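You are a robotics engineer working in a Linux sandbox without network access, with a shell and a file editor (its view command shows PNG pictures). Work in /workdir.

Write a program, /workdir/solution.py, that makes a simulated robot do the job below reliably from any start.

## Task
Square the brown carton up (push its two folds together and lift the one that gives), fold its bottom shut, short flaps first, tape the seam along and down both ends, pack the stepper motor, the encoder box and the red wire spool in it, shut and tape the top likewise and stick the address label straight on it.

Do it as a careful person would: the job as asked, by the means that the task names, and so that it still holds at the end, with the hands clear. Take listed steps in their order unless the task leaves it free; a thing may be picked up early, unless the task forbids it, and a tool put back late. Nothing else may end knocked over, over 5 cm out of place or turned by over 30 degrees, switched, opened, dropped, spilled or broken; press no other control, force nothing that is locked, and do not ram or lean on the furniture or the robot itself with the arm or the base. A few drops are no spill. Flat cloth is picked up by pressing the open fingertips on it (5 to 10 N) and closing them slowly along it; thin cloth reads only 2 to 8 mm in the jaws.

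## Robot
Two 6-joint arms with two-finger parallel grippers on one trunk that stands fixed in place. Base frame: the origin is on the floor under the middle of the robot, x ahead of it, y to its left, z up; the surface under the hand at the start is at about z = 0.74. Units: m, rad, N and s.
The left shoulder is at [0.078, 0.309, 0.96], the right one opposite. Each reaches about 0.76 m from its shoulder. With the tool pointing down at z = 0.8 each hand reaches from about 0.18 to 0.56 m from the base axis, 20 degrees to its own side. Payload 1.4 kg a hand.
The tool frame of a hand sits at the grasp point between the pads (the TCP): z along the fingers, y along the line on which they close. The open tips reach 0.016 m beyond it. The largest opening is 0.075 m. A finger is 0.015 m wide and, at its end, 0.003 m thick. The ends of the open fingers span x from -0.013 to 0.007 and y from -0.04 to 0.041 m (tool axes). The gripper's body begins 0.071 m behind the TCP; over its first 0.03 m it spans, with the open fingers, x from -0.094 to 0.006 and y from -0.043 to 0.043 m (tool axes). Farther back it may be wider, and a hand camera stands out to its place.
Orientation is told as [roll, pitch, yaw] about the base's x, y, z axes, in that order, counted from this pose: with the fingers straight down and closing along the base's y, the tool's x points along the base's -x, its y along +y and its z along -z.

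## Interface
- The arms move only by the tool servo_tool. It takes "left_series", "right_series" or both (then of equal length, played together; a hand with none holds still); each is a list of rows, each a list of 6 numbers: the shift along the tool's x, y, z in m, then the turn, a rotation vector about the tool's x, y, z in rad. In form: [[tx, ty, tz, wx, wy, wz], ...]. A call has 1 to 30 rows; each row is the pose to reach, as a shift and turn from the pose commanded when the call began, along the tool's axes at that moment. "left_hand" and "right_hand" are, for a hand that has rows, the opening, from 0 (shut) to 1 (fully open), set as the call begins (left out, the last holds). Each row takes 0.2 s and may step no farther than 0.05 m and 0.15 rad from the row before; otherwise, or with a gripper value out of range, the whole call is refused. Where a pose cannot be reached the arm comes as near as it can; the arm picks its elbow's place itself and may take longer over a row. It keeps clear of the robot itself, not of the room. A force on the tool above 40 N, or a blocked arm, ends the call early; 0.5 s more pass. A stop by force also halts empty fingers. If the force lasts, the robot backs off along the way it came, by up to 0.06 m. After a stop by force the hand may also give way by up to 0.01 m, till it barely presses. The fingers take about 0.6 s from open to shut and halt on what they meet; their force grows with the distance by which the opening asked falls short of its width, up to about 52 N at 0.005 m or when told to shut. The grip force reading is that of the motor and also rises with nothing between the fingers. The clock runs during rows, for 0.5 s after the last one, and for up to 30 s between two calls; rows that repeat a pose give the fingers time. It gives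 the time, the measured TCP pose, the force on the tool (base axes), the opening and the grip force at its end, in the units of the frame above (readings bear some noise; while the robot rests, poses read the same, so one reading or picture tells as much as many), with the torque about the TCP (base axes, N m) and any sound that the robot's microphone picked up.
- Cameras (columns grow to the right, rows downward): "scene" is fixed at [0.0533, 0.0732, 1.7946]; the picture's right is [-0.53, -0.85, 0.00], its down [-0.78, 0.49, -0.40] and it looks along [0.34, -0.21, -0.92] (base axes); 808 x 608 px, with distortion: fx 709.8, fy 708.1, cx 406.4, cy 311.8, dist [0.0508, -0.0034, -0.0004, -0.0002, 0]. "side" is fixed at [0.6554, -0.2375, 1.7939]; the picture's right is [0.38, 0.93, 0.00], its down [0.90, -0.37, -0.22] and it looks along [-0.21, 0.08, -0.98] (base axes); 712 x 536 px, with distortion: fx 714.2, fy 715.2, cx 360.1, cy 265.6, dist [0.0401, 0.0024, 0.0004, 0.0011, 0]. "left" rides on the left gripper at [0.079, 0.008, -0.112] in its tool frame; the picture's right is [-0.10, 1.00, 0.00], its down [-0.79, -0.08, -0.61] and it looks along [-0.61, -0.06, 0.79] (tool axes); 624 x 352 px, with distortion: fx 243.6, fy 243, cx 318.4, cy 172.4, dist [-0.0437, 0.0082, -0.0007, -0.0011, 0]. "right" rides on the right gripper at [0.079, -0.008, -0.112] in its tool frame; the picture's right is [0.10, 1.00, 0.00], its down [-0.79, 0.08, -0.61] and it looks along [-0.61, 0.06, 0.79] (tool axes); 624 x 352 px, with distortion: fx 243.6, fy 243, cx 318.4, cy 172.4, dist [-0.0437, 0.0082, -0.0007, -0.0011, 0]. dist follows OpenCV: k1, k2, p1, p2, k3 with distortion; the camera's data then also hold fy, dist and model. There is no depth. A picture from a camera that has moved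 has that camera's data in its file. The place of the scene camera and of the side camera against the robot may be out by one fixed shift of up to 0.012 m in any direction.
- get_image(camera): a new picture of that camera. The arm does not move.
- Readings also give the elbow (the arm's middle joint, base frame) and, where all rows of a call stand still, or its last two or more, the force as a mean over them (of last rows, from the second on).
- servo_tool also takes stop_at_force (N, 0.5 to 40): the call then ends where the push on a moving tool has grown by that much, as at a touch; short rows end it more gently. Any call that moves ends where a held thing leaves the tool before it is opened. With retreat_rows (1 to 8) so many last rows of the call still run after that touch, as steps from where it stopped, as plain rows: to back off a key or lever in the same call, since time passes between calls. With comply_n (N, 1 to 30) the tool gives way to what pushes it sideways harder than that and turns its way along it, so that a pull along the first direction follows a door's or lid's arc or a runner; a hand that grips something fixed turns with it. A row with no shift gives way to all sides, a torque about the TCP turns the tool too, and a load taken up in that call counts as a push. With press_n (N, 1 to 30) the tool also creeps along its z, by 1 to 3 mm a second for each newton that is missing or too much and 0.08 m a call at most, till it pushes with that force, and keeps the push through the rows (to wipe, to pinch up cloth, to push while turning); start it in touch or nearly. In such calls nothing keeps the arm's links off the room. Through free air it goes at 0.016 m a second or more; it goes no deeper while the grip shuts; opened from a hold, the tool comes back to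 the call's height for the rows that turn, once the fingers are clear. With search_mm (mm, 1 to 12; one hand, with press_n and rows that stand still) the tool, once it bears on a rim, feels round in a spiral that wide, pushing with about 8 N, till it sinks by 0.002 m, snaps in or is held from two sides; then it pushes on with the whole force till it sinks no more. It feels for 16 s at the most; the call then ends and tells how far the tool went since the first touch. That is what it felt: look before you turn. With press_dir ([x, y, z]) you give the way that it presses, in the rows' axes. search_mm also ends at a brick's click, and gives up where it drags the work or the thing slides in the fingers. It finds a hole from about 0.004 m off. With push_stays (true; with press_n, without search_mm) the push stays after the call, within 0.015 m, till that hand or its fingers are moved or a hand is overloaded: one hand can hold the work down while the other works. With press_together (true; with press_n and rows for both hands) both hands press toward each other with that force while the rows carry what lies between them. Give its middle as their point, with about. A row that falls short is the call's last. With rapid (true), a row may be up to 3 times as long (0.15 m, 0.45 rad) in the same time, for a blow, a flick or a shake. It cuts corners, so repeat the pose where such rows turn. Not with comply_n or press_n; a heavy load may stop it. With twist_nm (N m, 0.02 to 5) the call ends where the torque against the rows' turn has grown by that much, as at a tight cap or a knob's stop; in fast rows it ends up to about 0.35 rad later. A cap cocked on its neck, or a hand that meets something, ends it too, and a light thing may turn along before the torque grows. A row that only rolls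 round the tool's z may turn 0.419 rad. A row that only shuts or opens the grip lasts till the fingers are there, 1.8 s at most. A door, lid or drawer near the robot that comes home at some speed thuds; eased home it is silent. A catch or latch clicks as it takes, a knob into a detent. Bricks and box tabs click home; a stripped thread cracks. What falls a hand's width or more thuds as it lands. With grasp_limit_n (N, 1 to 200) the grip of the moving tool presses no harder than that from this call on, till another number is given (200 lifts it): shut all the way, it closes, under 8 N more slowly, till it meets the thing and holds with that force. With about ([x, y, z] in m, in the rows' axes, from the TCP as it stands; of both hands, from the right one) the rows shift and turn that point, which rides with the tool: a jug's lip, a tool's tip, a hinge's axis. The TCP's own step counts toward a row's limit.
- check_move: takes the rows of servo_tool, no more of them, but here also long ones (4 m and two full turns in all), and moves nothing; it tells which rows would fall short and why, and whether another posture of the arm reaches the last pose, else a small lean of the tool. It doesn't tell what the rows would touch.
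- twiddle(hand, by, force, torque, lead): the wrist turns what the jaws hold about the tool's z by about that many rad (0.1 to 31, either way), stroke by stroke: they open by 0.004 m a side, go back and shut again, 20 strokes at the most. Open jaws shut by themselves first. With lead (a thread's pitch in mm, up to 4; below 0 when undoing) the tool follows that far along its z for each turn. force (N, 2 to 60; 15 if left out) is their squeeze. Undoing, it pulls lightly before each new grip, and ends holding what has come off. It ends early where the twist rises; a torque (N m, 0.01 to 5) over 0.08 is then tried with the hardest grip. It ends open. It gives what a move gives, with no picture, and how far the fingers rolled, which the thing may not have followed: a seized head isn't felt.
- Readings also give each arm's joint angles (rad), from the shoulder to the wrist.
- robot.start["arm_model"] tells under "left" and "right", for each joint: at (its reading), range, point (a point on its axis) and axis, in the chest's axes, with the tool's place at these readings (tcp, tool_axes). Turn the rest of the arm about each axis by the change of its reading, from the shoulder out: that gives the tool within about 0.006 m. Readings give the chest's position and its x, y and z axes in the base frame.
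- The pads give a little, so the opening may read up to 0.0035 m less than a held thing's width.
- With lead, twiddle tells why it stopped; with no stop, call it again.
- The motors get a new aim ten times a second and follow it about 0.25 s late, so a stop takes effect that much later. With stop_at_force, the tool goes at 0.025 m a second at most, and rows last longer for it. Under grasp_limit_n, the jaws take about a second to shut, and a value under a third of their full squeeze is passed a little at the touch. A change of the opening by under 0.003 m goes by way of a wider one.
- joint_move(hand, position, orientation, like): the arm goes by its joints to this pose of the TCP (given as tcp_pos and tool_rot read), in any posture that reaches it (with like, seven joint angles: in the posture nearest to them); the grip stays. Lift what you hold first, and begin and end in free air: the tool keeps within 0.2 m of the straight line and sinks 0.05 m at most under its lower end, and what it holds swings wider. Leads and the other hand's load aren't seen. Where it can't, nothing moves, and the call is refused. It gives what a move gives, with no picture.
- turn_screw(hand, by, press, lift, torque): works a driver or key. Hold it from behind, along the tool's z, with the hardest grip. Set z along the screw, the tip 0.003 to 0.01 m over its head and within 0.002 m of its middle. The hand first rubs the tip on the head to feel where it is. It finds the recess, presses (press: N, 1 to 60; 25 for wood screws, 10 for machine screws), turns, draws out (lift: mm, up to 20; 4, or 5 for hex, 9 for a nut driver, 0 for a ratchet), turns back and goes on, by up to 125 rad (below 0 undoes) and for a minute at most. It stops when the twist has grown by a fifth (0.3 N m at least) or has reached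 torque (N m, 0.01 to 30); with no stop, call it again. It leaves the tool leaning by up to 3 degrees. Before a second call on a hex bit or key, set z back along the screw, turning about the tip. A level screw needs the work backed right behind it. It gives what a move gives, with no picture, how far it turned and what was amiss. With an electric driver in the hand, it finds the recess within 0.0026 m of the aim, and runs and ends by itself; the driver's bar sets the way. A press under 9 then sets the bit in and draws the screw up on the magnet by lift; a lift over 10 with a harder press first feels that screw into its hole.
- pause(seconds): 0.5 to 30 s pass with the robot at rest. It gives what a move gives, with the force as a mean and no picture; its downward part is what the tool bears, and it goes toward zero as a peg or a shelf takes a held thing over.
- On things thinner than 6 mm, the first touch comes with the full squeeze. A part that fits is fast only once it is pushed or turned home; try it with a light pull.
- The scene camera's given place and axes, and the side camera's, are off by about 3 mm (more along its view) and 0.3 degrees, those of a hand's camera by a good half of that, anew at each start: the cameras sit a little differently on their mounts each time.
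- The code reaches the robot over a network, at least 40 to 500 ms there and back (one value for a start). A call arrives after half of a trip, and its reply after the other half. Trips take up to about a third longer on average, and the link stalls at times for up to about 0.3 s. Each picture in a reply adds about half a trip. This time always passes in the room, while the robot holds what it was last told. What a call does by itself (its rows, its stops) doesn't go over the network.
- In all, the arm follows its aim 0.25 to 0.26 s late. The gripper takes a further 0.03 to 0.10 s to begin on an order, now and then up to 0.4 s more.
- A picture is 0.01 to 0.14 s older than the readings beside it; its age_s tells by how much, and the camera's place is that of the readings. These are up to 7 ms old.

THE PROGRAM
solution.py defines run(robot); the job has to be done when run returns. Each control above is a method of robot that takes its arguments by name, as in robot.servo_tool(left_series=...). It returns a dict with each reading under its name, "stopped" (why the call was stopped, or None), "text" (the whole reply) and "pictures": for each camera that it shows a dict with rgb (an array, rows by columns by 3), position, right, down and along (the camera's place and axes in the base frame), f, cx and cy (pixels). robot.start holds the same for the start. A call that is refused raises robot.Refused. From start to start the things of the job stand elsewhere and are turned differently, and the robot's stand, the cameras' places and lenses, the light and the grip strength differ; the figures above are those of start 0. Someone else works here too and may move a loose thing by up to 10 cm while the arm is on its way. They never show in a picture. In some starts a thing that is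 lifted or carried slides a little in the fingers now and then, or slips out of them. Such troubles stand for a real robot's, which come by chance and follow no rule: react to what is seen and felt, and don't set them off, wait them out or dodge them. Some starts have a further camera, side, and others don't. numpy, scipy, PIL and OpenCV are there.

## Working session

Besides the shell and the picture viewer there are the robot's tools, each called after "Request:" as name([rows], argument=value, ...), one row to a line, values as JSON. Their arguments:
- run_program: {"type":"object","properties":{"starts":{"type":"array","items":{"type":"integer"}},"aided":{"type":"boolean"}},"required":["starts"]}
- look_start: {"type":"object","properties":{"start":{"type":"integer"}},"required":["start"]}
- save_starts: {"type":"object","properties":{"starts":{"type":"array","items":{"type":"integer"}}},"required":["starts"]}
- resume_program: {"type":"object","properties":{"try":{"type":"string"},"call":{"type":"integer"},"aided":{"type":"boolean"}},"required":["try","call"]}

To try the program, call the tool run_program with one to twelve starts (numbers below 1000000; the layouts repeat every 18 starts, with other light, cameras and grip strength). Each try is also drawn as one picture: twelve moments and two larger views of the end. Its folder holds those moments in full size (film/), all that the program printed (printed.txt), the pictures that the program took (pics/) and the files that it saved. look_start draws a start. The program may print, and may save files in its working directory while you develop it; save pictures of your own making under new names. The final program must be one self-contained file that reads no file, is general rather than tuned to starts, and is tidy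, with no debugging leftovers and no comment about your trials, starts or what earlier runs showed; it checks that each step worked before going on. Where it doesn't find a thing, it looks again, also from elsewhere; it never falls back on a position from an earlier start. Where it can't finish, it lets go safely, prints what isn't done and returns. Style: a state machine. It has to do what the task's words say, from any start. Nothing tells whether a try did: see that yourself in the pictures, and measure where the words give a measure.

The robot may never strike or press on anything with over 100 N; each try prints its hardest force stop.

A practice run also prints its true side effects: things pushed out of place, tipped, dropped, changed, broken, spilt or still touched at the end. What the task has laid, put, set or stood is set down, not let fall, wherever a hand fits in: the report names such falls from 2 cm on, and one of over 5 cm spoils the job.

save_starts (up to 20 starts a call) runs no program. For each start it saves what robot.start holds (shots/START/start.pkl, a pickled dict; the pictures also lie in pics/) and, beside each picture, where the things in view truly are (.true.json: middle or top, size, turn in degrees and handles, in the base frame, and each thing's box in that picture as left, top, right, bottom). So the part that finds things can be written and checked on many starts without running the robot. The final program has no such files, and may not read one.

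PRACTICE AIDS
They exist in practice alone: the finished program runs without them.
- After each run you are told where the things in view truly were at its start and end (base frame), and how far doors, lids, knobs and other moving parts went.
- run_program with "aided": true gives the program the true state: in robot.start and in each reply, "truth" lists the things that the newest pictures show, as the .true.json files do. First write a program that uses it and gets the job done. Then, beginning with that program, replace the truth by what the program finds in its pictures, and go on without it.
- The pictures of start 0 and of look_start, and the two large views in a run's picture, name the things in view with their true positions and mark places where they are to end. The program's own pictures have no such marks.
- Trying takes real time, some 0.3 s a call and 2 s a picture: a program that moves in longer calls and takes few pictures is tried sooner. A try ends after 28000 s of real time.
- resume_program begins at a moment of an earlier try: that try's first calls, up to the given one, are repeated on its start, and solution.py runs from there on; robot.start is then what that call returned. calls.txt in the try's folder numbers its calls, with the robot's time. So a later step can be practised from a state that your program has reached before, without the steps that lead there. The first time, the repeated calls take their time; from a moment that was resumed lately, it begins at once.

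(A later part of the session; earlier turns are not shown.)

```bash
cd /workdir; sed -n 1,420p src/job.py
```

```text
UNKNOWN = [box(frame([.65, -.2, .7]), .5, 1, .125), box(frame([.85, -.25, .9]), .3, .35, .11)]
# Postures (degrees) from which the hands' cameras cover the table.
SURVEY = {'right': [(29, 1, 91, 75, 34, -105), (6, 25, 100, 41, 54, -96), (-1, -18, 114, 74, 5, -25), (-51, 7, 125, 40, -63, 93)],
          'left': [(4, 13, 115, 47, 54, -97), (-21, 5, 86, 79, 11, 10), (-53, -3, 100, 62, -24, 95), (-48, 38, 60, 75, -44, 78)]}


class Bench:
    """What is known of the table, and the ways of moving over it and looking at it."""

    def __init__(self, robot):
        self.bot = Bot(robot)
        self.eyes = Eyes(self.bot)
        self.places, self.carton, self.examined, self.views = {}, None, None, []
        self.front = self.left = None

    def limb(self, side, opening=None):
        held = self.bot.holding.get(side)
        return Limb(self.bot.arm[side], self.bot.opening(side) if opening is None else opening, load_of(*held) if held else NO_LOAD)

    def boxes(self, but=()):
        but = [*but, *(held.name for held in self.bot.holding.values())]
        boxes = [b for name, place in self.places.items() if name not in but for b in boxes_of(name, place)]
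        return boxes + (self.carton.boxes() if self.carton and CARTON not in but else [])

    def obstacles(self, side=None, but=()):
        """All that is in the way of one arm, or of both."""
        boxes = TRUNK + [TABLE_TOP] + (self.boxes(but) if self.places else UNKNOWN)
        return boxes + ([self.limb(OTHER[side]).body(self.bot.angles(OTHER[side]))] if side else [])

    def travel(self, side, goal, opening=None, but=(), speed=0.22):
        """Through free air to a pose."""
        bot = self.bot
        q, room = bot.arm[side].solve(goal)
        if room < -0.1:
            raise Trouble('a pose is out of reach')
        bot.retune(side)
        limb = self.limb(side, max(bot.opening(side), opening or 0))
        way = limb.route(bot.angles(side), bot.arm[side].within(q), self.obstacles(side, but))
        bot.swing({side: way}, speed, grips=None if opening is None else {side: opening})

    def park(self, *sides):
        for side in sides:
            spot = tip_at(V(.27, .5 * OUT[side], .98), tilted(rad(25) * OUT[side], rad(25)))
            if gap(self.bot.pose(side), spot)[0] > 0.04:
                self.travel(side, spot)

    def look(self, side, target, distances, slope=30, bearing=None):
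        """A picture of the target by this hand's camera, at about that slope to the vertical and towards that bearing."""
        bot = self.bot
        poses = np.concatenate([self.eyes.vantage(side, target, ANY_WAY, d) for d in distances])
        ray = target - (poses @ self.eyes.mount[side])[:, :3, 3]
        amiss = (np.arccos(-ray[:, 2] / np.linalg.norm(ray, axis=1)) - rad(slope)) ** 2
        if bearing is not None:
            amiss += 0.25 * wrap(np.arctan2(ray[:, 1], ray[:, 0]) - bearing) ** 2
        keep = np.argsort(amiss)[:len(amiss) // 3]
        q, mark = self.limb(side).rate(poses[keep], self.obstacles(side), False)
        far = 0.1 * ((q - bot.angles(side)) ** 2).sum(1)
        self.travel(side, poses[keep[np.argmin(6 * (1 - mark) ** 2 + 4 * amiss[keep] + far)]])
        return self.shoot(side)

    def shoot(self, camera):
        return self.eyes.shoot(camera)

    def overview(self, turn):
        """Pictures of the whole table, with the arms turned by so many degrees from their usual postures."""
        self.park('left')
        views = []
        for side in ('right', 'left'):
            for posture in SURVEY[side]:
                self.travel(side, self.bot.arm[side].pose(np.radians(posture + V(turn, 0, 0, 0, 0, 0))), 0.0)
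                views.append(self.shoot(side))
            if side == 'right':
                self.park(side)
                views += [self.shoot(camera) for camera in self.eyes.fixed]
        return views

    def free_cells(self, margin, but=()):
        """The cells of the map that lie on the table and this far from all things."""
        points = np.dstack([MAP, np.full(MAP.shape[:2], TABLE + 0.02)])
        inside = (MAP[..., 0] > self.front + margin) & (MAP[..., 1] < self.left - margin) & (MAP[..., 1] > self.places[GUN][1] - 0.12)
        inside &= (MAP - self.places[LEAFLET][:2]) @ level(self.places[LEAFLET][2])[:2] < 0.1
        return inside & (distances(points, [(T, half + 0.03 * EZ) for T, half in self.boxes(but)]) > margin)

    def locate(self, name, views):
        """Finds a thing in these views, at its place or near it; tells how far it was from there."""
        known = self.places[name]
        views = without(views, solids(self.carton.boxes()) if self.carton else [])
        fit = self.eyes.fit(views, [model_of(name, known)], (20, 14, 10, 6, 4, 3))
        if fit.share < SURE:
            period = math.pi if name == FLAT else 2 * math.pi
            yaws = [yaw for yaw in KINDS[name].yaws if name == GUN or abs(wrap(rad(yaw) - known[2], period)) < 0.7]
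            place = search(views, KINDS[name].patches, yaws, self.free_cells(0.0, [name]) & cells_near(known, 0.15))[0]
            place[2] = known[2] + wrap(place[2] - known[2], period)
            fit = max(fit, refine(self.eyes, name, views, place, (20, 14, 10, 6, 4, 3)), key=lambda f: f.share)
        return self.accept(name, fit)

    def accept(self, name, fit):
        """Takes a thing's place from a fit, if that is good enough; tells how far it is from the old one."""
        self.trace(name, fit)
        if fit.share < LIKELY:
            return None
        self.eyes.learn(fit)
        known, self.places[name] = self.places[name], fit.numbers
        return norm(fit.numbers[:2] - known[:2])

    def sight(self, name, sides, distances):
        """Looks at a thing from near by; where it isn't found, from farther off and from elsewhere."""
        for slope, more in ((30, 0), (15, .1), (45, .06)):
            target = on_table(*self.places[name], .02)[:3, 3]
            moved = self.locate(name, [self.look(side, target, np.add(distances, more), slope) for side in sides])
            if moved is not None:
                return moved
        raise Trouble('the %s is not to be seen' % name)

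    def sight_item(self, name):
        """Looks at an item and its neighbours from more and more sides, and ever farther round its place; tells if it was found."""
        target, views = on_table(*self.places[name], .02)[:3, 3], []
        for turn, distance in ((-50, .27), (50, .27), (0, .36), (120, .33), (-120, .33)):
            view = self.look('left', target, (distance, distance + .04), 30, heading(target - self.bot.arm['left'].base) + rad(turn))
            views += without([view], solids(self.boxes(ITEMS)))
            if len(views) > 1:
                areas = {item: self.free_cells(0.0, ITEMS) & cells_near(self.places[item], 0.075 * len(views)) for item in ITEMS if item in self.places}
                fits = find_items(self.eyes, views, areas)
                self.note('items', {n[:3]: round(f.share, 2) for n, f in fits.items()})
                self.places.update({item: fit.numbers for item, fit in fits.items() if fit.share > SURE})
                if name in fits:
                    return self.accept(name, fits[name]) is not None
        return False

    def examine(self, guesses=None, sides=SIDES, folds=0.1):
        """Looks at the carton and keeps the one of these guesses that fits best, put right."""
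        if not guesses and self.carton is self.examined:
            return
        guesses = guesses or [self.carton]
        spread = [.02, .02, .12, .2 if guesses[0].slack() else .05] + [folds] * 4

        def best(guesses):
            return max(((self.eyes.fit(views, [g.model(spread)], (30, 20, 14, 10, 6, 4)), g) for g in guesses), key=lambda pair: pair[0].share)
        for slope, bearing, more, enough in ((45, 60, 0, 0.7), (30, 90, .04, 0.66), (55, 30, .04, 0.58)):
            target = self.carton.pose()[:3, 3]
            views = [self.look(side, target, (.36 + more, .4 + more), slope, -OUT[side] * rad(bearing)) for side in sides]
            for shifts in ([(0, 0, 0)], [(x, y, 0) for x in (-.06, 0, .06) for y in (-.06, 0, .06)] + [(0, 0, .35), (0, 0, -.35)]):
                fit, guess = best([guess.changed(place=guess.numbers[:3] + shift) for guess in guesses for shift in shifts])
                if fit.share < 0.85:
                    rivals = [g.changed(place=fit.numbers[:3]) for g in guesses if g.stance == guess.stance and len(guesses) > 1]
                    fit, guess = best([guess._replace(numbers=fit.numbers)] + rivals)
                self.trace(CARTON, fit)
                if fit.share >= enough:
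                    self.eyes.learn(fit)
                    self.carton = self.examined = guess._replace(numbers=fit.numbers)
                    self.views = views
                    return
        raise Trouble('the carton is not to be made out')

    def flaps_may_be(self, *folds):
        """Guesses of the carton with its flaps at these folds (degrees); none, if it has just been examined."""
        return [self.carton.changed(folds=np.radians(fold)) for fold in folds if self.carton is not self.examined]

    def top_colours(self, T, xs, ys):
        """On a grid over the carton's top T, and for each of its last views: what that shows, and the warmth and shade there."""
        points = apply(T, np.dstack(np.meshgrid(xs, ys, [0], indexing='ij')))
        for again in (False, True):
            if again:
                self.views.append(self.look('left', T[:3, 3], (.27, .31), 15))
            hidden, warm, shade = (np.array([sample(getattr(view, name), view.project(points)[0]) for view in self.views])
                                   for name in ('hidden', 'warm', 'shade'))
            if (hidden == 0).any(0).mean() > 0.95:
                break
        return hidden == 0, warm, shade

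    def stance_seen(self):
        """The outline of the half sealed carton is alike in all stances; but on top there is the tape, the dark inside, or a plain wall."""
        top = on_table(*self.carton.turned(STANDING).numbers[:3], WALL + FLAP)
        seen, warm, shade = self.top_colours(top, np.linspace(-0.085, 0.085, 15), np.linspace(-0.06, 0.06, 11))
        light, middle, dark = np.percentile(shade[seen], (10, 50, 85))
        self.note('top', seen.any(0).mean(), (warm[seen] > TAPE_WARMTH).mean(), light, middle, dark)
        if (seen & (warm > TAPE_WARMTH)).any(0)[:, 4:7].mean() > 0.6 and middle < 0.6:
            return UPENDED
        return STANDING if dark - light > 0.45 or middle > 0.7 else LYING

    def seam_taped(self):
        """Whether tape is to be seen on both sides of the seam, all along it; what glints in one view may show in another."""
        lid = self.carton.lid()
        for bearing in (None, 0, -120):
            if bearing is not None:
                self.views.append(self.look('left', lid[:3, 3], (.27, .31), 30, rad(bearing)))
            seen, warm, _ = self.top_colours(lid, np.linspace(-0.098, 0.098, 20), (-0.008, 0.008))
            self.note('seam', seen.any(0).sum(), np.sort(100 * (seen * warm).max(0), None).astype(int)[::4].tolist())
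            if (seen.any(0) & ~(seen & (warm > TAPE_WARMTH)).any(0)).sum() < 3:
                return True
        return False

    def fallen_in(self):
        """Where in the carton something lies that was not set down there, if anywhere."""
        floor = self.carton.floor()
        views = [self.look('left', floor[:3, 3], (.38, .42), 10, rad(bearing)) for bearing in (-90, 0)]
        views = without(views, solids([box(floor @ P @ T, *half + 0.006) for item, P in self.packed.items() for T, half in KINDS[item].parts]))
        inside = distances(np.dstack([MAP, np.full(MAP.shape[:2], TABLE)]), [box(floor, LONG, SHORT, 1)]) < -0.018
        place, score = search(views, [(like_thing, .03, 0, 0, .02, .02, 0)], [0], inside)
        self.note('inside', score, apply(inv(floor), V(*place[:2], TABLE)))
        return frame(apply(inv(floor), V(*place[:2], floor[2, 3]))) if score > 0.5 else None

    def trace(self, name, fit):
        pass


TAPE_WARMTH = 0.74
Held = namedtuple('Held', 'name grasp')
Goals = namedtuple('Goals', 'poses marks boxes height middle', defaults=(0.06, None))
FLARED, AJAR = (-40, 0, -40, 0), (87, 52, 87, 52)
Grasp = namedtuple('Grasp', 'pose grasp goal mark')
WIDTH = {MOTOR: 0.042, ENCODER: 0.048, SPOOL: 0.05, GUN: 0.022}
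# Turned by so many degrees, a thing is the same to the hand.
ALIKE = {MOTOR: 90, ENCODER: 180, SPOOL: 10, GUN: 360}
# In the tape gun's frame: its roller, its centre of gravity, and the pose of the hand that works it.
ROLLER, GUN_CENTRE, GUN_WEIGHT = V(.141, -.0495, .029), V(.01, 0, .029), 4.2
GUN_GRASP = frame([-.06, -.017, .023], axes_zy(Ry(rad(-20)) @ -EZ, -EY))
# How far the roller's axis is from the inner face of the board that it rolls on.
RIDE = 0.012 + BOARD
# Poses of the hand on the label's free end, in the feeder's frame; the plainest come first.
LABEL_GRASPS = frame([.046, 0, .075], orientations((180, 168, 192, 156, 204, 144, 216), (75, 70, 65), (90, -90)))


@lru_cache(None)
def grasps(name):
    """Poses of the hand on a thing, in the thing's frame; for each the ways to come at it, square or somewhat askew; and their costs."""
    askew = [(0, 0)] if name in (SPOOL, GUN) else [(twist, lean) for twist in (0, -10, 10, -20, 20) for lean in (0, -12, 12)]
    ways = [(yaw + twist, lean, 0.005 * abs(twist) + 0.012 * abs(lean)) for twist, lean in askew for yaw in range(0, 360, ALIKE[name])]
    p = GUN_GRASP[:3, 3] if name == GUN else V(0, 0, 2 * KINDS[name].parts[0][1][2] - 0.01)
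    found = [(frame(p, tilted(0, rad(tilt))), [frame(p, Rz(rad(yaw)) @ Rx(rad(lean)) @ tilted(0, rad(tilt))) for yaw, lean, _ in ways],
              [cost + 0.004 * max(tilt - 32, 0) + 0.001 * max(-tilt, 0) for _, _, cost in ways])
             for tilt in (-36, -32, -28, -24, -16, -8, -4, 0, 4, 8, 12, 16, 20, 24, 28, 32, 36, 40, 44, 48, 52)]
    return [np.array(column) for column in zip(*found)]


def load_of(name, grasp):
    """A thing in the hand, as balls."""
    parts = KINDS[name].parts[name == LABEL:]
    return np.array([(*apply(inv(grasp) @ T, [x, 0, 0]), max(half[1:]) + 0.004) for T, half in parts for x in {half[1] - half[0], half[0] - half[1]}])


def gun_at(S, roller, lean):
    """The gun's pose with its roller at this point of the frame S, and its handle leaning so many degrees over the x axis."""
    R = Ry(rad(180 - lean)) @ Rx(-math.pi / 2)
    return S @ frame(roller - R @ ROLLER, R)


def label_spot(carton, side):
    """The label's place on the carton, on this side of the seam."""
    return carton.lid() @ frame([0.025, 0.04 * side, 0])


def label_way(carton, side, grasp):
    """The poses in which a hand with this grasp, or a stack of such, lays the label and then leaves it."""
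    R = Ry(rad(-17)) @ grasp[..., :3, :3]
    return np.array([label_spot(carton, side) @ frame([x, 0, z], R) for x, z in ((.03, .07), (.035, .035), (.046, .014), (.086, .014), (.11, .075))])


MOST_VISITS = {'make_room': 12, 'align': 40, 'raise_fold': 16, 'square_up': 10, 'fold_long': 12, 'pack': 24, 'turn': 18}
AGAIN_FROM = {'raise_fold': 'align', 'fold_far': 'fold_long', 'tape': 'turn', 'return_gun': 'check_seam', 'stick_label': 'press_label'}


class Job(Bench):
    """The state machine: each state is a method that does one step, checks it and names the next state."""

    def __init__(self, robot):
        super().__init__(robot)
        self.visits = Counter()
        self.gun_home, self.gun_lost, self.laid_whole = None, False, False
        self.packed, self.doubts, self.label_side = {}, [], 1

    def work(self, state='survey'):
        while state:
            state = self.step(state)

    def step(self, state):
        """Runs one state and names the next; after trouble, that is the state from which to try again."""
        self.visits[state] += 1
        if self.visits[state] > MOST_VISITS.get(state, 8):
            self.give_up(state)
            return None
        try:
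            return getattr(self, state)()
        except Trouble as why:
            print('%s: %s' % (state, why))
            self.recover()
            return AGAIN_FROM.get(state, state)

    def recover(self):
        """Draws the hands back, sets down what they still hold, and notes where a lost thing must have fallen."""
        bot, self.examined = self.bot, None
        for _ in range(3):
            try:
                lost = {side: held for side, held in bot.holding.items() if held.name in WIDTH and bot.opening(side) < 0.6 * WIDTH[held.name]}
                for side, (name, grasp) in lost.items():
                    T = bot.pose(side) @ inv(grasp)
                    self.places[name] = V(*T[:2, 3], heading(T[:3, 0]))
                    self.gun_lost |= name == GUN
                    del bot.holding[side]
                bot.move({s: [T, self.raised(s, shifted(T, -0.02 * T[:3, 2]), 0.05)] for s in SIDES for T in [bot.pose(s)]}, 0.12)
                for side, (name, _) in list(bot.holding.items()):
                    if name == GUN:
                        self.lay_gun()
                    elif name in ITEMS:
                        self.put(side, on_table(*self.places[name]))
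                self.park(*SIDES)
                return
            except Trouble as why:
                print('drawing back: %s' % why)

    def give_up(self, state):
        """Lets go of what the hands may still hold, low over a free spot of the table, and tells what is left undone."""
        self.recover()
        for side, (name, grasp) in list(self.bot.holding.items()):
            far = np.linalg.norm(MAP - self.bot.arm[side].base[:2] - [0.35, 0], axis=-1)
            spot = MAP.reshape(-1, 2)[(far + ~self.free_cells(0.07)).argmin()]
            with suppress(Trouble):
                self.travel(side, (on_table(*spot, math.pi, -0.035) if name == LABEL else on_table(*spot, 0, 0.005)) @ grasp)
                self.let_go(side, OPEN)
        print('Not done: the step "%s", and all that follows it.' % state.replace('_', ' '))

    def survey(self):
        self.places, self.front, self.left = take_stock(self.eyes, self.overview((0, 8, -8, 4, -4)[(self.visits['survey'] - 1) % 5]))
        self.gun_home = self.places[GUN]
        return 'make_room'

    def flat_spot(self):
        """Where the flat carton is opened: across the robot, next to the tape gun, and short of the feeder and the leaflet."""
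        y = self.places[GUN][1] + 0.32
        beside = 1.4 * max(self.places[LABEL][1] - y - 0.32, 0)
        farthest = min(0.42, 0.66 + 0.85 * y, self.places[LEAFLET][0] - 0.17, self.places[LABEL][0] - 0.19 + beside)
        return V(max(self.front + 0.125, farthest), y, math.pi / 2)

    def work_spot(self, yaw=90):
        return V(np.clip(0.43, self.front + 0.085, self.front + 0.21), -0.155, rad(yaw))

    def wanted_room(self):
        """How far each cell of the map lies outside the room that the work on the carton takes."""
        spot = self.work_spot()
        boxes = [box(on_table(*spot), 0.14, 0.13, 1)]
        if FLAT in self.places:
            start, goal = self.places[FLAT], self.flat_spot()
            goal[2] = start[2] + wrap(goal[2] - start[2])
            boxes += [box(on_table(*place), 0.195, TUBE + 0.005, 1) for place in np.linspace(start, goal, 7)]
            boxes.append(box(on_table(*goal) @ frame([0.25, 0, 0]), 0.06, 0.08, 1))
        return distances(np.dstack([MAP, np.full(MAP.shape[:2], TABLE)]), boxes)

    def make_room(self):
        room = self.wanted_room()
        spare = {name: room.flat[np.linalg.norm(MAP - self.places[name][:2], axis=-1).argmin()] for name in ITEMS}
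        name = min(spare, key=spare.get)
        if spare[name] > 0.04:
            return 'align'
        if not self.sight_item(name):
            raise Trouble('the %s is not to be seen' % name)
        self.clear_away(name)
        return 'make_room'

    def clear_away(self, name):
        """Sets an item aside; where its neighbours leave the fingers no room, one of them instead."""
        loose = sorted((item for item in ITEMS if item in self.places), key=lambda item: norm((self.places[item] - self.places[name])[:2]))
        close = [item for item in loose if norm((self.places[item] - self.places[name])[:2]) < 0.1]
        if not any(self.set_aside(item, 0.35) for item in close):
            self.set_aside(name, -1)

    def set_aside(self, name, least):
        """Puts an item on a free spot out of the carton's way, where the right hand can take it."""
        reach = {side: np.linalg.norm(MAP - self.bot.arm[side].base[:2], axis=-1) for side in SIDES}
        room = self.wanted_room()
        cost = reach['right'] + 6 * np.maximum(0.06 - room, 0) + 3 * (room < 0.046) + 5 * (reach['left'] > 0.57) + 5 * (MAP[..., 0] < 0.23)
        cost += sum(weight * ~self.free_cells(margin, [name]) for margin, weight in ((0.03, 5), (0.042, 0.3), (0.055, 0.12), (0.07, 0.04)))
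        places = []
        for _ in range(8):
            spot = MAP.reshape(-1, 2)[cost.argmin()]
            if not places or cost.min() < 3:
                places += [V(*spot, rad(yaw)) for yaw in range(0, ALIKE[name], 15)]
            cost += cells_near(spot, 0.035)
        slots = self.slots(name)
        endings = self.endings('right', name, slots)
        marks = V(*[self.choose_grasp('right', name, place, endings, 360 // ALIKE[name]).mark for place in places])
        self.note('stage ()', marks.max(), endings[1].max())
        goals = np.array([on_table(*place) for place in places])
        return self.shift(name, Goals(goals, np.minimum(marks + 0.7 - marks.max(), 0.7) * 2 - 0.7, self.obstacles(None, [name])), least)

    def slots(self, name):
        """Where in the carton an item may go: the first two at the ends, the last between them."""
        upright = self.carton if self.carton and self.carton.sealed else Carton(STANDING, True, np.r_[self.work_spot(), 0, np.radians(FLARED)])
        floor, half = upright.floor(), KINDS[name].parts[0][1]
        inside = upright.boxes() + [box(floor @ P @ T, *size) for item, P in self.packed.items() for T, size in KINDS[item].parts]
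        yaws, room = ((0,), 0.02) if name == SPOOL else (range(-20, 21, 10), 0.007)
        girth = drum(frame([0, 0, 0.025]), half[0], 0) if name == SPOOL else solid(frame([0, 0, 0.025]), *half[:2], 0)
        end, middle, options = LONG - half[0] - room - 0.002, (0, 0.008, 0.016, 0.024), []
        for xs in {MOTOR: ([end], [-end], middle), ENCODER: ([-end], [end], middle), SPOOL: (middle, [end], [-end])}[name]:
            goals = np.array([floor @ frame([x, y, 0], Rz(rad(yaw))) for x in xs for y in (0, -0.012, 0.012) for yaw in yaws])
            options.append((goals, V(*[distances(apply(goal, girth), inside).min() / room for goal in goals])))
        goals, marks = max(options, key=lambda option: min(option[1].max(), 0.5))
        return Goals(goals, marks, self.obstacles(None, [name, CARTON, FLAT]) + inside, WALL + FLAP + 0.025, floor[:3, 3])

    def endings(self, side, name, goals):
        """For each grasp of the thing, the best of the goals and its mark."""
        places = np.concatenate([goals.poses @ frame(R=Rz(rad(yaw))) for yaw in range(0, 360, ALIKE[name])])
        limb, poses = self.limb(side, WIDTH[name] + 0.014), places[:, None] @ grasps(name)[0]
        own = np.resize(goals.marks, len(places))[:, None]
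        marks = np.minimum(own, 0.9) * np.ones(poses.shape[:2])
        for z in np.linspace(0, goals.height, 1 + round(goals.height / 0.05)):
            ok = marks > -0.5
            marks[ok] = np.minimum(marks[ok], limb.rate(self.raised(side, poses[ok], z, goals.middle), goals.boxes, False)[1])
        marks += 0.01 * own
        return places[marks.argmax(0)], marks.max(0)

    def choose_grasp(self, side, name, place, endings, ways=None):
        """The grasp with which the hand has most room, both in taking the thing from this place and in putting it down."""
        held, approach, cost = grasps(name)
        poses, cost = on_table(*place) @ approach[:, :ways], cost[:, :ways]
        limb, boxes = self.limb(side, OPEN), self.obstacles(None, [name, FLAT][:1 + bool(ways)])
        q, first = limb.rate(poses, boxes, False)
        for z in (0.035, 0.07):
            first = np.minimum(first, limb.rate(self.raised(side, poses, z), boxes, False)[1])
```

```bash
cd /workdir; sed -n 420,780p src/job.py
```

```text
            first = np.minimum(first, limb.rate(self.raised(side, poses, z), boxes, False)[1])
        mark = np.minimum(first.reshape(cost.shape), endings[1][:, None]) - cost + 0.05 * np.minimum(first, 0.7).reshape(cost.shape)
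        far = ((q - self.bot.angles(side)) ** 2).sum(1).reshape(cost.shape)
        best = np.unravel_index((mark - 0.008 * far).argmax(), mark.shape)
        return Grasp(poses[best], held[best[0]], endings[0][best[0]], mark[best])

    def shift(self, name, goals, least=-1.0):
        """Brings a thing to one of the goals with the hand that is better placed for that; tells if one had room enough."""
        endings = {side: self.endings(side, name, goals) for side in SIDES}
        plans = {side: self.choose_grasp(side, name, self.places[name], endings[side]) for side in SIDES}
        side = max(SIDES, key=lambda s: plans[s].mark + 0.02 * OUT[s])
        if plans[side].mark < least * endings['right'][1].max() - 0.06:
            return False
        self.park(OTHER[side])
        self.find_from_above(side, name, plans[side].pose)
        plan = self.choose_grasp(side, name, self.places[name], endings[side])
        self.note('take', side, name, describe(plan.pose), describe(plan.goal @ plan.grasp), plan.mark)
        if plan.mark < min(plans[side].mark, 0.5) - 0.2:
            raise Trouble('the %s is no longer where the hand can take it' % name)
        self.take(side, name, plan.pose, plan.grasp)
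        self.put(side, plan.goal, goals.height, goals.middle)
        if OUT[side] * self.bot.pose(side)[1, 3] < -0.03 and goals.height < WALL:
            self.park(side)
        return True

    def raised(self, side, T, height, middle=None):
        """The pose this much higher, and nearer to a middle; high up the wrist can only hold the hand leaning away from the shoulder."""
        p = T[..., :3, 3]
        out, inward = p - self.bot.arm[side].base, 0 if middle is None else (middle - p) * [2, 2, 0]
        Z = Rz(np.arctan2(out[..., 1], out[..., 0]))
        return frame(p + height * (EZ + inward), Z @ Ry(-2.6 * max(height - 0.025, 0)) @ Z.swapaxes(-1, -2) @ T[..., :3, :3])

    def find_from_above(self, side, name, T):
        """Looks at a thing with the hand turned as for the grasp T, so that the arm's flaws are alike in both."""
        distance = 0.27 if name == GUN else 0.19
        above = shifted(self.eyes.vantage(side, V(*self.places[name][:2], T[2, 3]), T[:3, :3], distance), 0, 0, 0.01)
        if self.limb(side, OPEN).rate(above, self.obstacles(side), False)[1][0] > 0.4:
            self.travel(side, above, OPEN)
            views = without([self.shoot(side)], solids([b for other, place in self.places.items() if other != name for b in boxes_of(other, place)]))
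            fit = self.eyes.fit(views, [model_of(name, self.places[name], 0.006)], (14, 10, 6, 4, 3))
            if self.accept(name, fit) is None and not self.visits['doubt']:
                self.visits['doubt'] = 1
                raise Trouble('the %s is no longer where it was seen' % name)
        self.visits['doubt'] = 0

    def take(self, side, name, T, grasp):
        """Comes down on a thing to the pose T, grips it and lifts it; the grasp is the hand's pose in the thing's frame."""
        bot = self.bot
        way = [self.raised(side, T, z) for z in (0.06, 0.025, 0)]
        self.travel(side, way[0], OPEN)
        lack = (way[0] - bot.pose(side))[:3, 3]
        bot.move({side: [shifted(pose, lack) for pose in way[:2]]}, 0.1)
        bot.settle({side: way[1]})
        bot.move({side: shifted(bot.aim(side), 0, 0, -0.025)}, 0.08)
        bot.grip({side: WIDTH[name] + 0.016}, 2)
        bot.grip({side: 0}, 6, grasp_limit_n=200 if name == GUN else 35)
        self.note('gripped', bot.opening(side), (bot.pose(side) - T)[:3, 3])
        if not 0.7 < bot.opening(side) / WIDTH[name] < 1.45 or gap(bot.pose(side), T)[0] > 0.016:
            self.let_go(side, OPEN)
            raise Trouble('the %s was not gripped' % name)
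        bot.holding[side] = Held(name, shifted(grasp, 0, 0, bot.pose(side)[2, 3] - T[2, 3]))
        bot.move({side: [self.raised(side, bot.aim(side), z) for z in (0.025, 0.07)]}, 0.08)

    def put(self, side, goal, height=0.06, middle=None):
        """Sets what the hand holds down at this pose."""
        bot, (name, grasp) = self.bot, self.bot.holding[side]
        T = goal @ grasp
        way = [self.raised(side, T, z, middle) for z in np.linspace(height, 0.025, 5)]
        self.travel(side, way[0], speed=0.16)
        lack = (way[0] - bot.pose(side))[:3, 3]
        bot.move({side: [shifted(pose, lack) for pose in way]}, 0.12)
        if bot.pose(side)[2, 3] < way[-1][2, 3] + 0.02:
            bot.settle({side: way[-1]})
            bot.move({side: shifted(bot.aim(side), (T - way[-1])[:3, 3] - (0.013 if name == GUN else 0.005) * EZ)}, 0.06, rest=1)
        self.note('put', bot.opening(side), (bot.pose(side) - T)[:3, 3])
        if bot.opening(side) < WIDTH[name] / 2 or bot.pose(side)[2, 3] > T[2, 3] + 0.016:
            bot.move({side: way[::-1]}, 0.12)
            raise Trouble('the %s could not be set down' % name)
        self.places[name] = V(*goal[:2, 3], heading(goal[:3, 0]))
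        self.let_go(side, bot.opening(side) + (0.04 if name == GUN else 0.014), height, middle)

    def let_go(self, side, opening, height=0.06, middle=None):
        self.bot.holding.pop(side, None)
        self.bot.grip({side: opening}, 3, grasp_limit_n=200)
        self.bot.move({side: [self.raised(side, self.bot.pose(side), z, middle) for z in np.linspace(0, height, 5)[1:]]}, 0.15)

    def align(self):
        """Slides the flat carton to its spot under two fingertips."""
        bot = self.bot
        self.sight(FLAT, SIDES, (0.3, 0.33))
        start = self.places[FLAT]
        step = self.flat_spot() - start
        step[2] = wrap(step[2])
        if (abs(step) < [0.03, 0.018, rad(6)]).all():
            return 'raise_fold'
        if min(self.wanted_room().flat[np.linalg.norm(MAP - self.places[name][:2], axis=-1).argmin()] for name in ITEMS) < 0.025:
            return 'make_room'
        step /= max(1, abs(step[2]) / rad(50))
        ways = {}
        for side in SIDES:
            spots = [V(*(start + t * step)[:2], TABLE + 0.009) + OUT[side] * 0.1 * level(math.pi / 2 + (t - 0.5) * step[2]) for t in np.linspace(0, 1, 5)]
            Rs = orientations(range(-120, 121, 15), (20, 30, 40, 50), (0,))
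            Rs = Rs[Rs[:, 1, 2] * OUT[side] < -0.1]
            marks = np.min([self.limb(side, 0).rate(tip_at(p, Rs), self.obstacles(None, [FLAT]))[1] for p in spots], 0)
            ways[side] = [tip_at(p, Rs[np.argmax(marks - 0.1 * Rs[:, 1, 2] * OUT[side] - 0.3 * Rs[:, 2, 2])]) for p in spots]
            self.note(side, describe(ways[side][0]), marks.max())
        self.both_to({s: shifted(ways[s][0], 0, 0, 0.03) for s in SIDES}, dict.fromkeys(SIDES, 0.0))
        bot.move({s: bot.arm[s].loaded(ways[s][0], -6 * EZ) for s in SIDES}, 0.08)
        ends = {s: (bot.pose(s) + ways[s][-1] - ways[s][0])[:3, 3] for s in SIDES}
        self.note('pressed')
        bot.move({s: [bot.arm[s].loaded(T, -6 * EZ) for T in ways[s][1:]] for s in SIDES}, 0.07)
        for _ in range(3):
            lack = {s: (ends[s] - bot.pose(s)[:3, 3]) * [1, 1, 0] for s in SIDES}
            self.note('dragged', *lack.values())
            if max(map(norm, lack.values())) > 0.006:
                bot.move({s: shifted(bot.aim(s), lack[s].clip(-0.02, 0.02)) for s in SIDES}, 0.07)
        bot.move({s: [bot.pose(s), shifted(bot.pose(s), 0, 0, 0.05)] for s in SIDES}, 0.12)
        self.places[FLAT] = start + step
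        return 'align'

    def both_to(self, goals, openings):
        """Both hands to their poses, first the one whose goal is freer of the other arm."""
        def room(side):
            q = self.bot.arm[side].solve(goals[side])[0]
            return self.limb(side).clearance(q[None], self.obstacles(side)[-1:]).min()
        order = sorted(SIDES, key=room, reverse=True)
        if room(order[0]) < 0.02:
            self.park(order[1])
        for side in order:
            self.travel(side, goals[side], openings[side])

    def backstop(self, F, reach, tilt):
        """The left fingertips, lying this far to the left of F and pointing at it."""
        tip = apply(F, [reach + .003 * math.cos(tilt), 0, .003 * math.sin(tilt)])
        return self.best('left', tip, [tilted(heading(-F[:3, 0]) + rad(turn), tilt, rad(roll)) for turn in (0, 12, 24, 36) for roll in (-90, 90)])

    def touch_table(self, poses):
        """Lowers the hands until their tips rest on the table; gives the poses at the heights felt."""
        bot = self.bot
        bot.settle({s: shifted(T, 0, 0, 0.025) for s, T in poses.items()})
        bot.move({s: shifted(bot.aim(s), 0, 0, -0.036) for s in poses}, 0.03, rest=1)
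        rise = {s: tip_of(bot.pose(s))[2] - tip_of(T)[2] for s, T in poses.items()}
        if max(rise.values()) > 0.011:
            raise Trouble('a hand has come down on something')
        return {s: shifted(T, 0, 0, rise[s]) for s, T in poses.items()}

    def raise_fold(self):
        """Pushes the two folds together and lifts the right one, till the carton stands open."""
        bot, F = self.bot, on_table(*self.places[FLAT])
        along, half, attempt = F[:3, 0], LONG + SHORT, self.visits['raise_fold'] - 1
        # The carton gives most easily when the left fingertip's edge meets the crease itself.
        tilts = ((35, 0), (28, -4), (33, -9), (42, 3))[attempt % 4]
        poses = {'left': self.backstop(F, half + 0.014, rad(tilts[0])),
                 'right': self.best('right', apply(F, [-half - 0.017, 0, 0]), [tilted(heading(along), rad(tilts[1]), rad(r)) for r in (90, -90)])}
        self.both_to({s: shifted(poses[s], 0, 0, 0.025) for s in SIDES}, dict.fromkeys(SIDES, 0.0))
        poses = self.touch_table(poses)
        self.note('down')
        poses['right'] = shifted(poses['right'], 0, 0, 0.002)
        bot.move({'right': poses['right']}, 0.06)
        bot.settle({'right': poses['right']})
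        bot.move({'right': shifted(bot.aim('right'), 0.052 * along)}, 0.05, rest=1)
        self.note('touch', *[tip_of(bot.pose(s)) - tip_of(poses[s]) for s in SIDES])
        poses = {s: shifted(T, along * ((tip_of(bot.pose(s)) - tip_of(T)) @ along)) for s, T in poses.items()}

        def push(angle, force, lift=1.0):
            a, sink = rad(angle), np.interp(angle, (20, 90), (0, 0.025))
            fold = shifted(poses['right'], 2 * SHORT * (1 - math.cos(a)) * along + (2 * SHORT - sink) * math.sin(a) * EZ)
            return {'left': bot.arm['left'].loaded(poses['left'], -force * along - 5 * EZ), 'right': bot.arm['right'].loaded(fold, force * along + lift * EZ)}

        def span():
            return norm(tip_of(bot.pose('left')) - tip_of(bot.pose('right')))
        self.both([push(0, 4, 0), push(0, 10, 0)], 0.05)
        flat = span()
        self.note('push', flat)
        if abs(flat - 2 * half) > 0.02:
            raise Trouble('the fingertips have missed the folds')
        for args in ((10, 10), (12, 15), (14, 20), (25, 14), (40, 10)):
            bot.move(push(*args), 0.06)
            self.note('push', *args, span())
        opened = span() < flat - 0.012
        self.both([push(a, f) for a, f in (((55, 4), (70, 3), (90, 2), (80, 0)) if opened else ((20, 6), (3, 3), (3, 0)))], 0.08)
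        self.note('raised')
        self.both([{'left': poses['left'], 'right': push(45 * opened, 0)['right']},
                   {'left': shifted(poses['left'], 0.02 * along + 0.05 * EZ), 'right': shifted(push(30 * opened, 0)['right'], 0.05 * EZ - 0.015 * along)}], 0.1)
        self.note('free')
        if not opened:
            return 'align'
        self.carton = Carton(LYING, False, np.r_[apply(F, [SHORT + 0.008, 0, 0])[:2], heading(along), np.zeros(5)]).leaning(rad(-64))
        del self.places[FLAT]
        return 'square_up'

    def both(self, steps, speed, **options):
        self.bot.move({side: [step[side] for step in steps] for side in steps[0]}, speed, **options)

    def square_up(self):
        """Folds the walls on past square, so that they spring back to square."""
        bot = self.bot
        self.examine([self.carton.leaning(rad(shear)) for shear in (-82, -64, -42, -10)], folds=0.02)
        angle = 90 + deg(self.carton.numbers[3])
        if angle > 78 - 6 * self.visits['square_up']:
            return 'stand_up'
        F = on_table(*self.carton.leaning(0).numbers[:3])
        if angle < 13:
            self.places[FLAT], self.carton = self.carton.leaning(-math.pi / 2).numbers[:3], None
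            return 'align'
        along, stop, lean, fork = F[:3, 0], self.backstop(F, LONG + 0.012, rad(54)), rad(23), 0.064

        def corner(degrees, tilt, right=0.0, up=0.0):
            """The open right hand astride the upper right edge: one finger pushes that on, the other bears on the upper wall."""
            a = rad(degrees)
            edge = V(-LONG - BOARD - 2 * SHORT * math.cos(a) - right, 0, 2 * BOARD + 2 * SHORT * math.sin(a) + up)
            outer = edge + fork * math.sin(lean) * V(1 / math.tan(max(a, math.pi / 2 - lean)), 0, -1)
            R = Rz(heading(along) - math.pi / 2) @ Rx(lean) @ tilted(0, rad(tilt))
            return tip_at(apply(F, outer + fork / 2 * V(math.cos(lean), 0, math.sin(lean))), R)

        def press(degrees, push, down, right=0.0):
            return bot.arm['right'].loaded(corner(degrees, tilt, right), push * along - down * EZ)
        tilt = max((15, 25, 35), key=lambda t: min(self.limb('right').rate([corner(a, t) for a in (angle, 90, 115)], TRUNK)[1].min(), 0.9))
        self.both_to({'left': shifted(stop, 0, 0, 0.025), 'right': corner(angle, tilt, 0.02, 0.05)}, {'left': 0.0, 'right': fork})
        stop = self.touch_table({'left': stop})['left']
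        bot.move({'right': [corner(angle, tilt, 0.016, 0.004), corner(angle, tilt)]}, 0.1)
        F = shifted(F, 0.01 * along)
        bot.move({'right': [press(a, 2, np.interp(a, (45, 90), (0, 4))) for a in np.linspace(angle, 92, 7)]}, 0.08, rest=1)
        self.note('bear', (bot.pose('right') - corner(92, tilt))[:3, 3])
        if bot.pose('right')[2, 3] < corner(92, tilt)[2, 3] - 0.007:
            raise Trouble('the carton has slipped from under the hand')
        bot.move({'left': stop})
        bot.move({'right': [press(100, 2, 6), press(107, 1, 10)]}, 0.08, rest=1)
        self.note('bear', (bot.pose('right') - corner(107, tilt))[:3, 3])
        bot.move({'left': [shifted(stop, 0.03 * along + 0.015 * EZ), shifted(stop, 0.08 * along + 0.08 * EZ)]}, 0.15)
        self.travel('left', tip_at(tip_of(stop) + 0.13 * along + 0.17 * EZ, tilted(rad(-40), rad(45))))
        # From here on it is enough to press down: the lower wall slides away to the right.
        bot.move({'right': [press(118, 0, 10, 0.02), press(137, 0, 10, 0.065)]}, 0.06, rest=2)
        self.note('bear', (bot.pose('right') - corner(135, tilt, 0.06))[:3, 3])
        bot.move({'right': [press(130, 0, 3, 0.055), press(115, 0, 3, 0.03), press(100, 0, 2, 0.005), corner(88, tilt), corner(86, tilt, 0.015, 0.06)]}, 0.08)
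        self.note('free')
        self.carton = self.carton.changed(place=[*F[:2, 3], heading(along)], shear=0)
        return 'square_up'

    def end_grasp(self, side, path, offset, spins):
        """The poses in which a hand's closed tips best bear on its end of the carton along the path, and their mark."""
        out, askew = OUT[side] * EX, Rz(heading(path[4][:3, 0]))
        slants = [(rad(slant), V(0, math.cos(a), math.sin(a))) for slant in range(15, 46 if spins.any() else 66, 10) for a in np.radians(range(0, 360, 15))]
        Rs = np.array([axes_zy(d * math.sin(s) - out * math.cos(s), np.cross(out, d)) @ Rz(rad(roll)) for s, d in slants for roll in range(0, 360, 20)])
        ways = np.array([tip_at(apply(T, (LONG + BOARD + 0.004) * out + offset), askew @ Rs @ Rz(-OUT[side] * spin)) for T, spin in zip(path, spins)])
        limb, boxes = self.limb(side, 0), self.obstacles(None, [CARTON])
        q, mark = limb.rate(ways[0], boxes + self.carton.boxes())
        for poses in [shifted(ways[k], 0.035 * path[k][:3, :3] @ out) for k in (0, -1)] + list(ways[1:]):
            ok = mark > -0.3
            mark[ok] = np.minimum(mark[ok], limb.rate(poses[ok], boxes, False)[1])
        best = np.argmax(np.minimum(mark, 0.7) - Rs[:, :, 2] @ out - 0.02 * ((q - self.bot.angles(side)) ** 2).sum(1))
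        return ways[:, best], mark[best]

    def carry(self, stance, place):
        """Takes the carton by its ends between both hands and brings it to this stance and place; tells if they had room for that.

        To tip it over, they take it on the near side, so that its weight turns it, and they spin along.
        As long as no flap holds it square, they bear somewhat askew, so that their squeeze squares it."""
        bot, start, shear, shares = self.bot, self.carton, self.carton.numbers[3], np.r_[np.linspace(0, 1, 9), 1]
        steps = [start._replace(stance=start.stance + t * (stance - start.stance)).changed(place=start.numbers[:3] + t * (place - start.numbers[:3]), shear=0)
                 for t in shares]
        tipped = stance != start.stance
        offset = tipped * (V(0, -0.002, 0.03) if start.stance == LYING else V(0, -0.032, 0.008))
        askew = start.slack() * (0.008 - (0.02 if shear < 0 else 0.045) * shear)
        path = [shifted(step.pose(), 0, 0, 0.027 * (tipped and 0 < k < 9)) for k, step in enumerate(steps)]
        ways, marks = zip(*(self.end_grasp(side, path, offset + OUT[side] * askew * EY, (stance - start.stance) * shares) for side in SIDES))
        self.note('carry', *['%s %.2f' % (describe(w[0]), m) for w, m in zip(ways, marks)])
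        if min(marks) < -0.1:
            return False

        def hold(k, off, force=0.0, shift=0.0):
            line = unit(tip_of(ways[0][k]) - tip_of(ways[1][k]))
            return {s: bot.arm[s].loaded(shifted(way[k], off * OUT[s] * path[k][:3, 0] + shift), force * (0.1 * tipped * EZ - OUT[s] * line))
                    for s, way in zip(SIDES, ways)}
        clear = 0.028 + 0.04 * abs(shear)
        self.both_to(hold(0, clear), dict.fromkeys(SIDES, 0.0))
        bot.settle(hold(0, clear))
        self.both([hold(0, 0), hold(0, -0.003, 5)], 0.04)
        self.note('squeezed')
        self.both([hold(k, -0.003, 5) for k in range(1, 9)], 0.12)
        lack = np.mean([(way[8] - bot.pose(s))[:3, 3] for s, way in zip(SIDES, ways)], 0)
        self.note('carried', lack)
        shift = lack.clip(-0.015, 0.015) - 0.005 * tipped * EZ
        self.both([hold(-1, -0.003, 5, shift), hold(-1, 0, 0, shift), hold(-1, 0.03, 0, shift)], 0.05)
        self.carton = steps[-1]
        self.note('released')
        return True

    def bring(self, yaw):
        """Slides the standing carton to the work spot and squares it, unless it stands so; tells whether it had to."""
        spot = self.work_spot(yaw)
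        leeway = V(0.016, 0.025, rad(4), rad(7 if self.carton.slack() else 90)) * (1 + 0.4 * self.visits['bring'])
        astray = (abs(self.carton.numbers[:4] - [*spot, rad(2)]) > leeway).any()
        self.visits['bring'] = astray * (self.visits['bring'] + 1)
        if astray and not self.carry(STANDING, spot):
            raise Trouble('the hands have no room to take the carton')
        return astray

    def stand_up(self):
        """Turns the carton so that its open end is up."""
        if self.doubts:
            self.examine(self.doubts)
            if self.carton.sealed:
                self.carton = self.carton.turned(self.stance_seen())
            self.doubts = []
        if self.carton.stance == STANDING:
            return 'flare' if self.carton.sealed else 'fold_short'
        self.doubts = [self.carton] + [self.carton._replace(stance=stance).changed(place=self.work_spot()) for stance in (LYING, STANDING)]
        if not any(self.carry(self.carton.stance + tip, self.work_spot()) for tip in (math.pi / 2, 0)):
            raise Trouble('the hands have no room to take the carton')
        return 'stand_up'

    def on_short_flap(self, side, face, folds, tilts):
        """A hand's closed tips on the outer (1) or inner (-1) face of the short flap on its side, at these folds."""
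        bearing = heading(-self.carton.hinge(END[side], 0)[:3, 0])
        strokes = [[tip_at(apply(self.carton.hinge(END[side], rad(fold)), [0.005 * face, 0, 0.058 - 0.003 * face]), tilted(bearing + OUT[side] * rad(turn), rad(tilt)))
                    for fold, tilt in zip(folds, tilts)] for turn in (15, 5, 25, -5, 35, 45, 55)]
        marks = [min(self.limb(side, 0).rate([shifted(way[0], 0, 0, 0.05 * (face < 0))] + way, TRUNK)[1].min(), 0.7) for way in strokes]
        self.note(side, describe(strokes[np.argmax(marks)][0]), max(marks))
        return strokes[np.argmax(marks)]

    def fold_short(self):
        """Folds both short flaps far down into the carton, so that they stay well inclined."""
        bot = self.bot
        self.examine()
        if self.bring(90):
            return 'fold_short'
        self.carton = self.carton.changed(shear=0)
        folds = np.linspace(*((-75, 140) if self.carton.sealed else (-35, 160)), 9)
        ways = {s: self.on_short_flap(s, 1, folds, np.interp(folds, (0, 90, 135), (60, 44, 29))) for s in SIDES}
        self.both_to({s: ways[s][0] for s in SIDES}, dict.fromkeys(SIDES, 0.0))
        bot.settle({s: ways[s][0] for s in SIDES})
        bot.move({s: ways[s][1:] for s in SIDES}, 0.1, rest=2)
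        self.note('short')
        bot.move({s: ways[s][-3:3:-1] + [shifted(ways[s][np.argmin(abs(folds))], 0, 0, 0.03)] for s in SIDES}, 0.13)
        folded = self.carton = self.carton.changed(folds=np.radians([70, 0, 70, 0]))
        self.examine()
        if (abs(self.carton.numbers - folded.numbers)[:4] < [0.025, 0.025, rad(12), rad(8)]).all():
            return 'fold_long'
        self.carton = self.carton.changed(folds=0)
        return 'fold_short'

    def on_lid(self, x, y, z, force=0.0, tilt=46, turn=10):
        """The left fingertips over the carton's rim, pressing down with this force."""
        S = self.carton.rim()
        return self.bot.arm['left'].loaded(tip_at(apply(S, [x, y, z]), S[:3, :3] @ tilted(math.pi + rad(turn), rad(tilt))), -force * EZ)

    def fold_long(self):
        """Pins the short flaps down, folds the near flap over them and then the far one."""
        bot = self.bot
        self.examine(self.flaps_may_be((70, 0, 70, 0), (83, 0, 87, 42), AJAR))
        if min(self.carton.numbers[5::2]) > rad(42):
            return 'turn'
        if self.bring(88):
            return 'fold_long'
        S = self.carton.rim()

        def pin(side, roll, opening, y, force=0.0, out=0.0, up=0.0):
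            """A finger's edge across the rim at one end; rolled, the other finger closes on the near flap."""
            R = S[:3, :3] @ tilted(math.pi * (side == 'left') + OUT[side] * rad(8 + 280 * out * (side == 'right')), rad(62), -OUT[side] * rad(roll))
            edge = V(0.007, OUT[side] * (opening / 2 + 0.005), -0.009)
```

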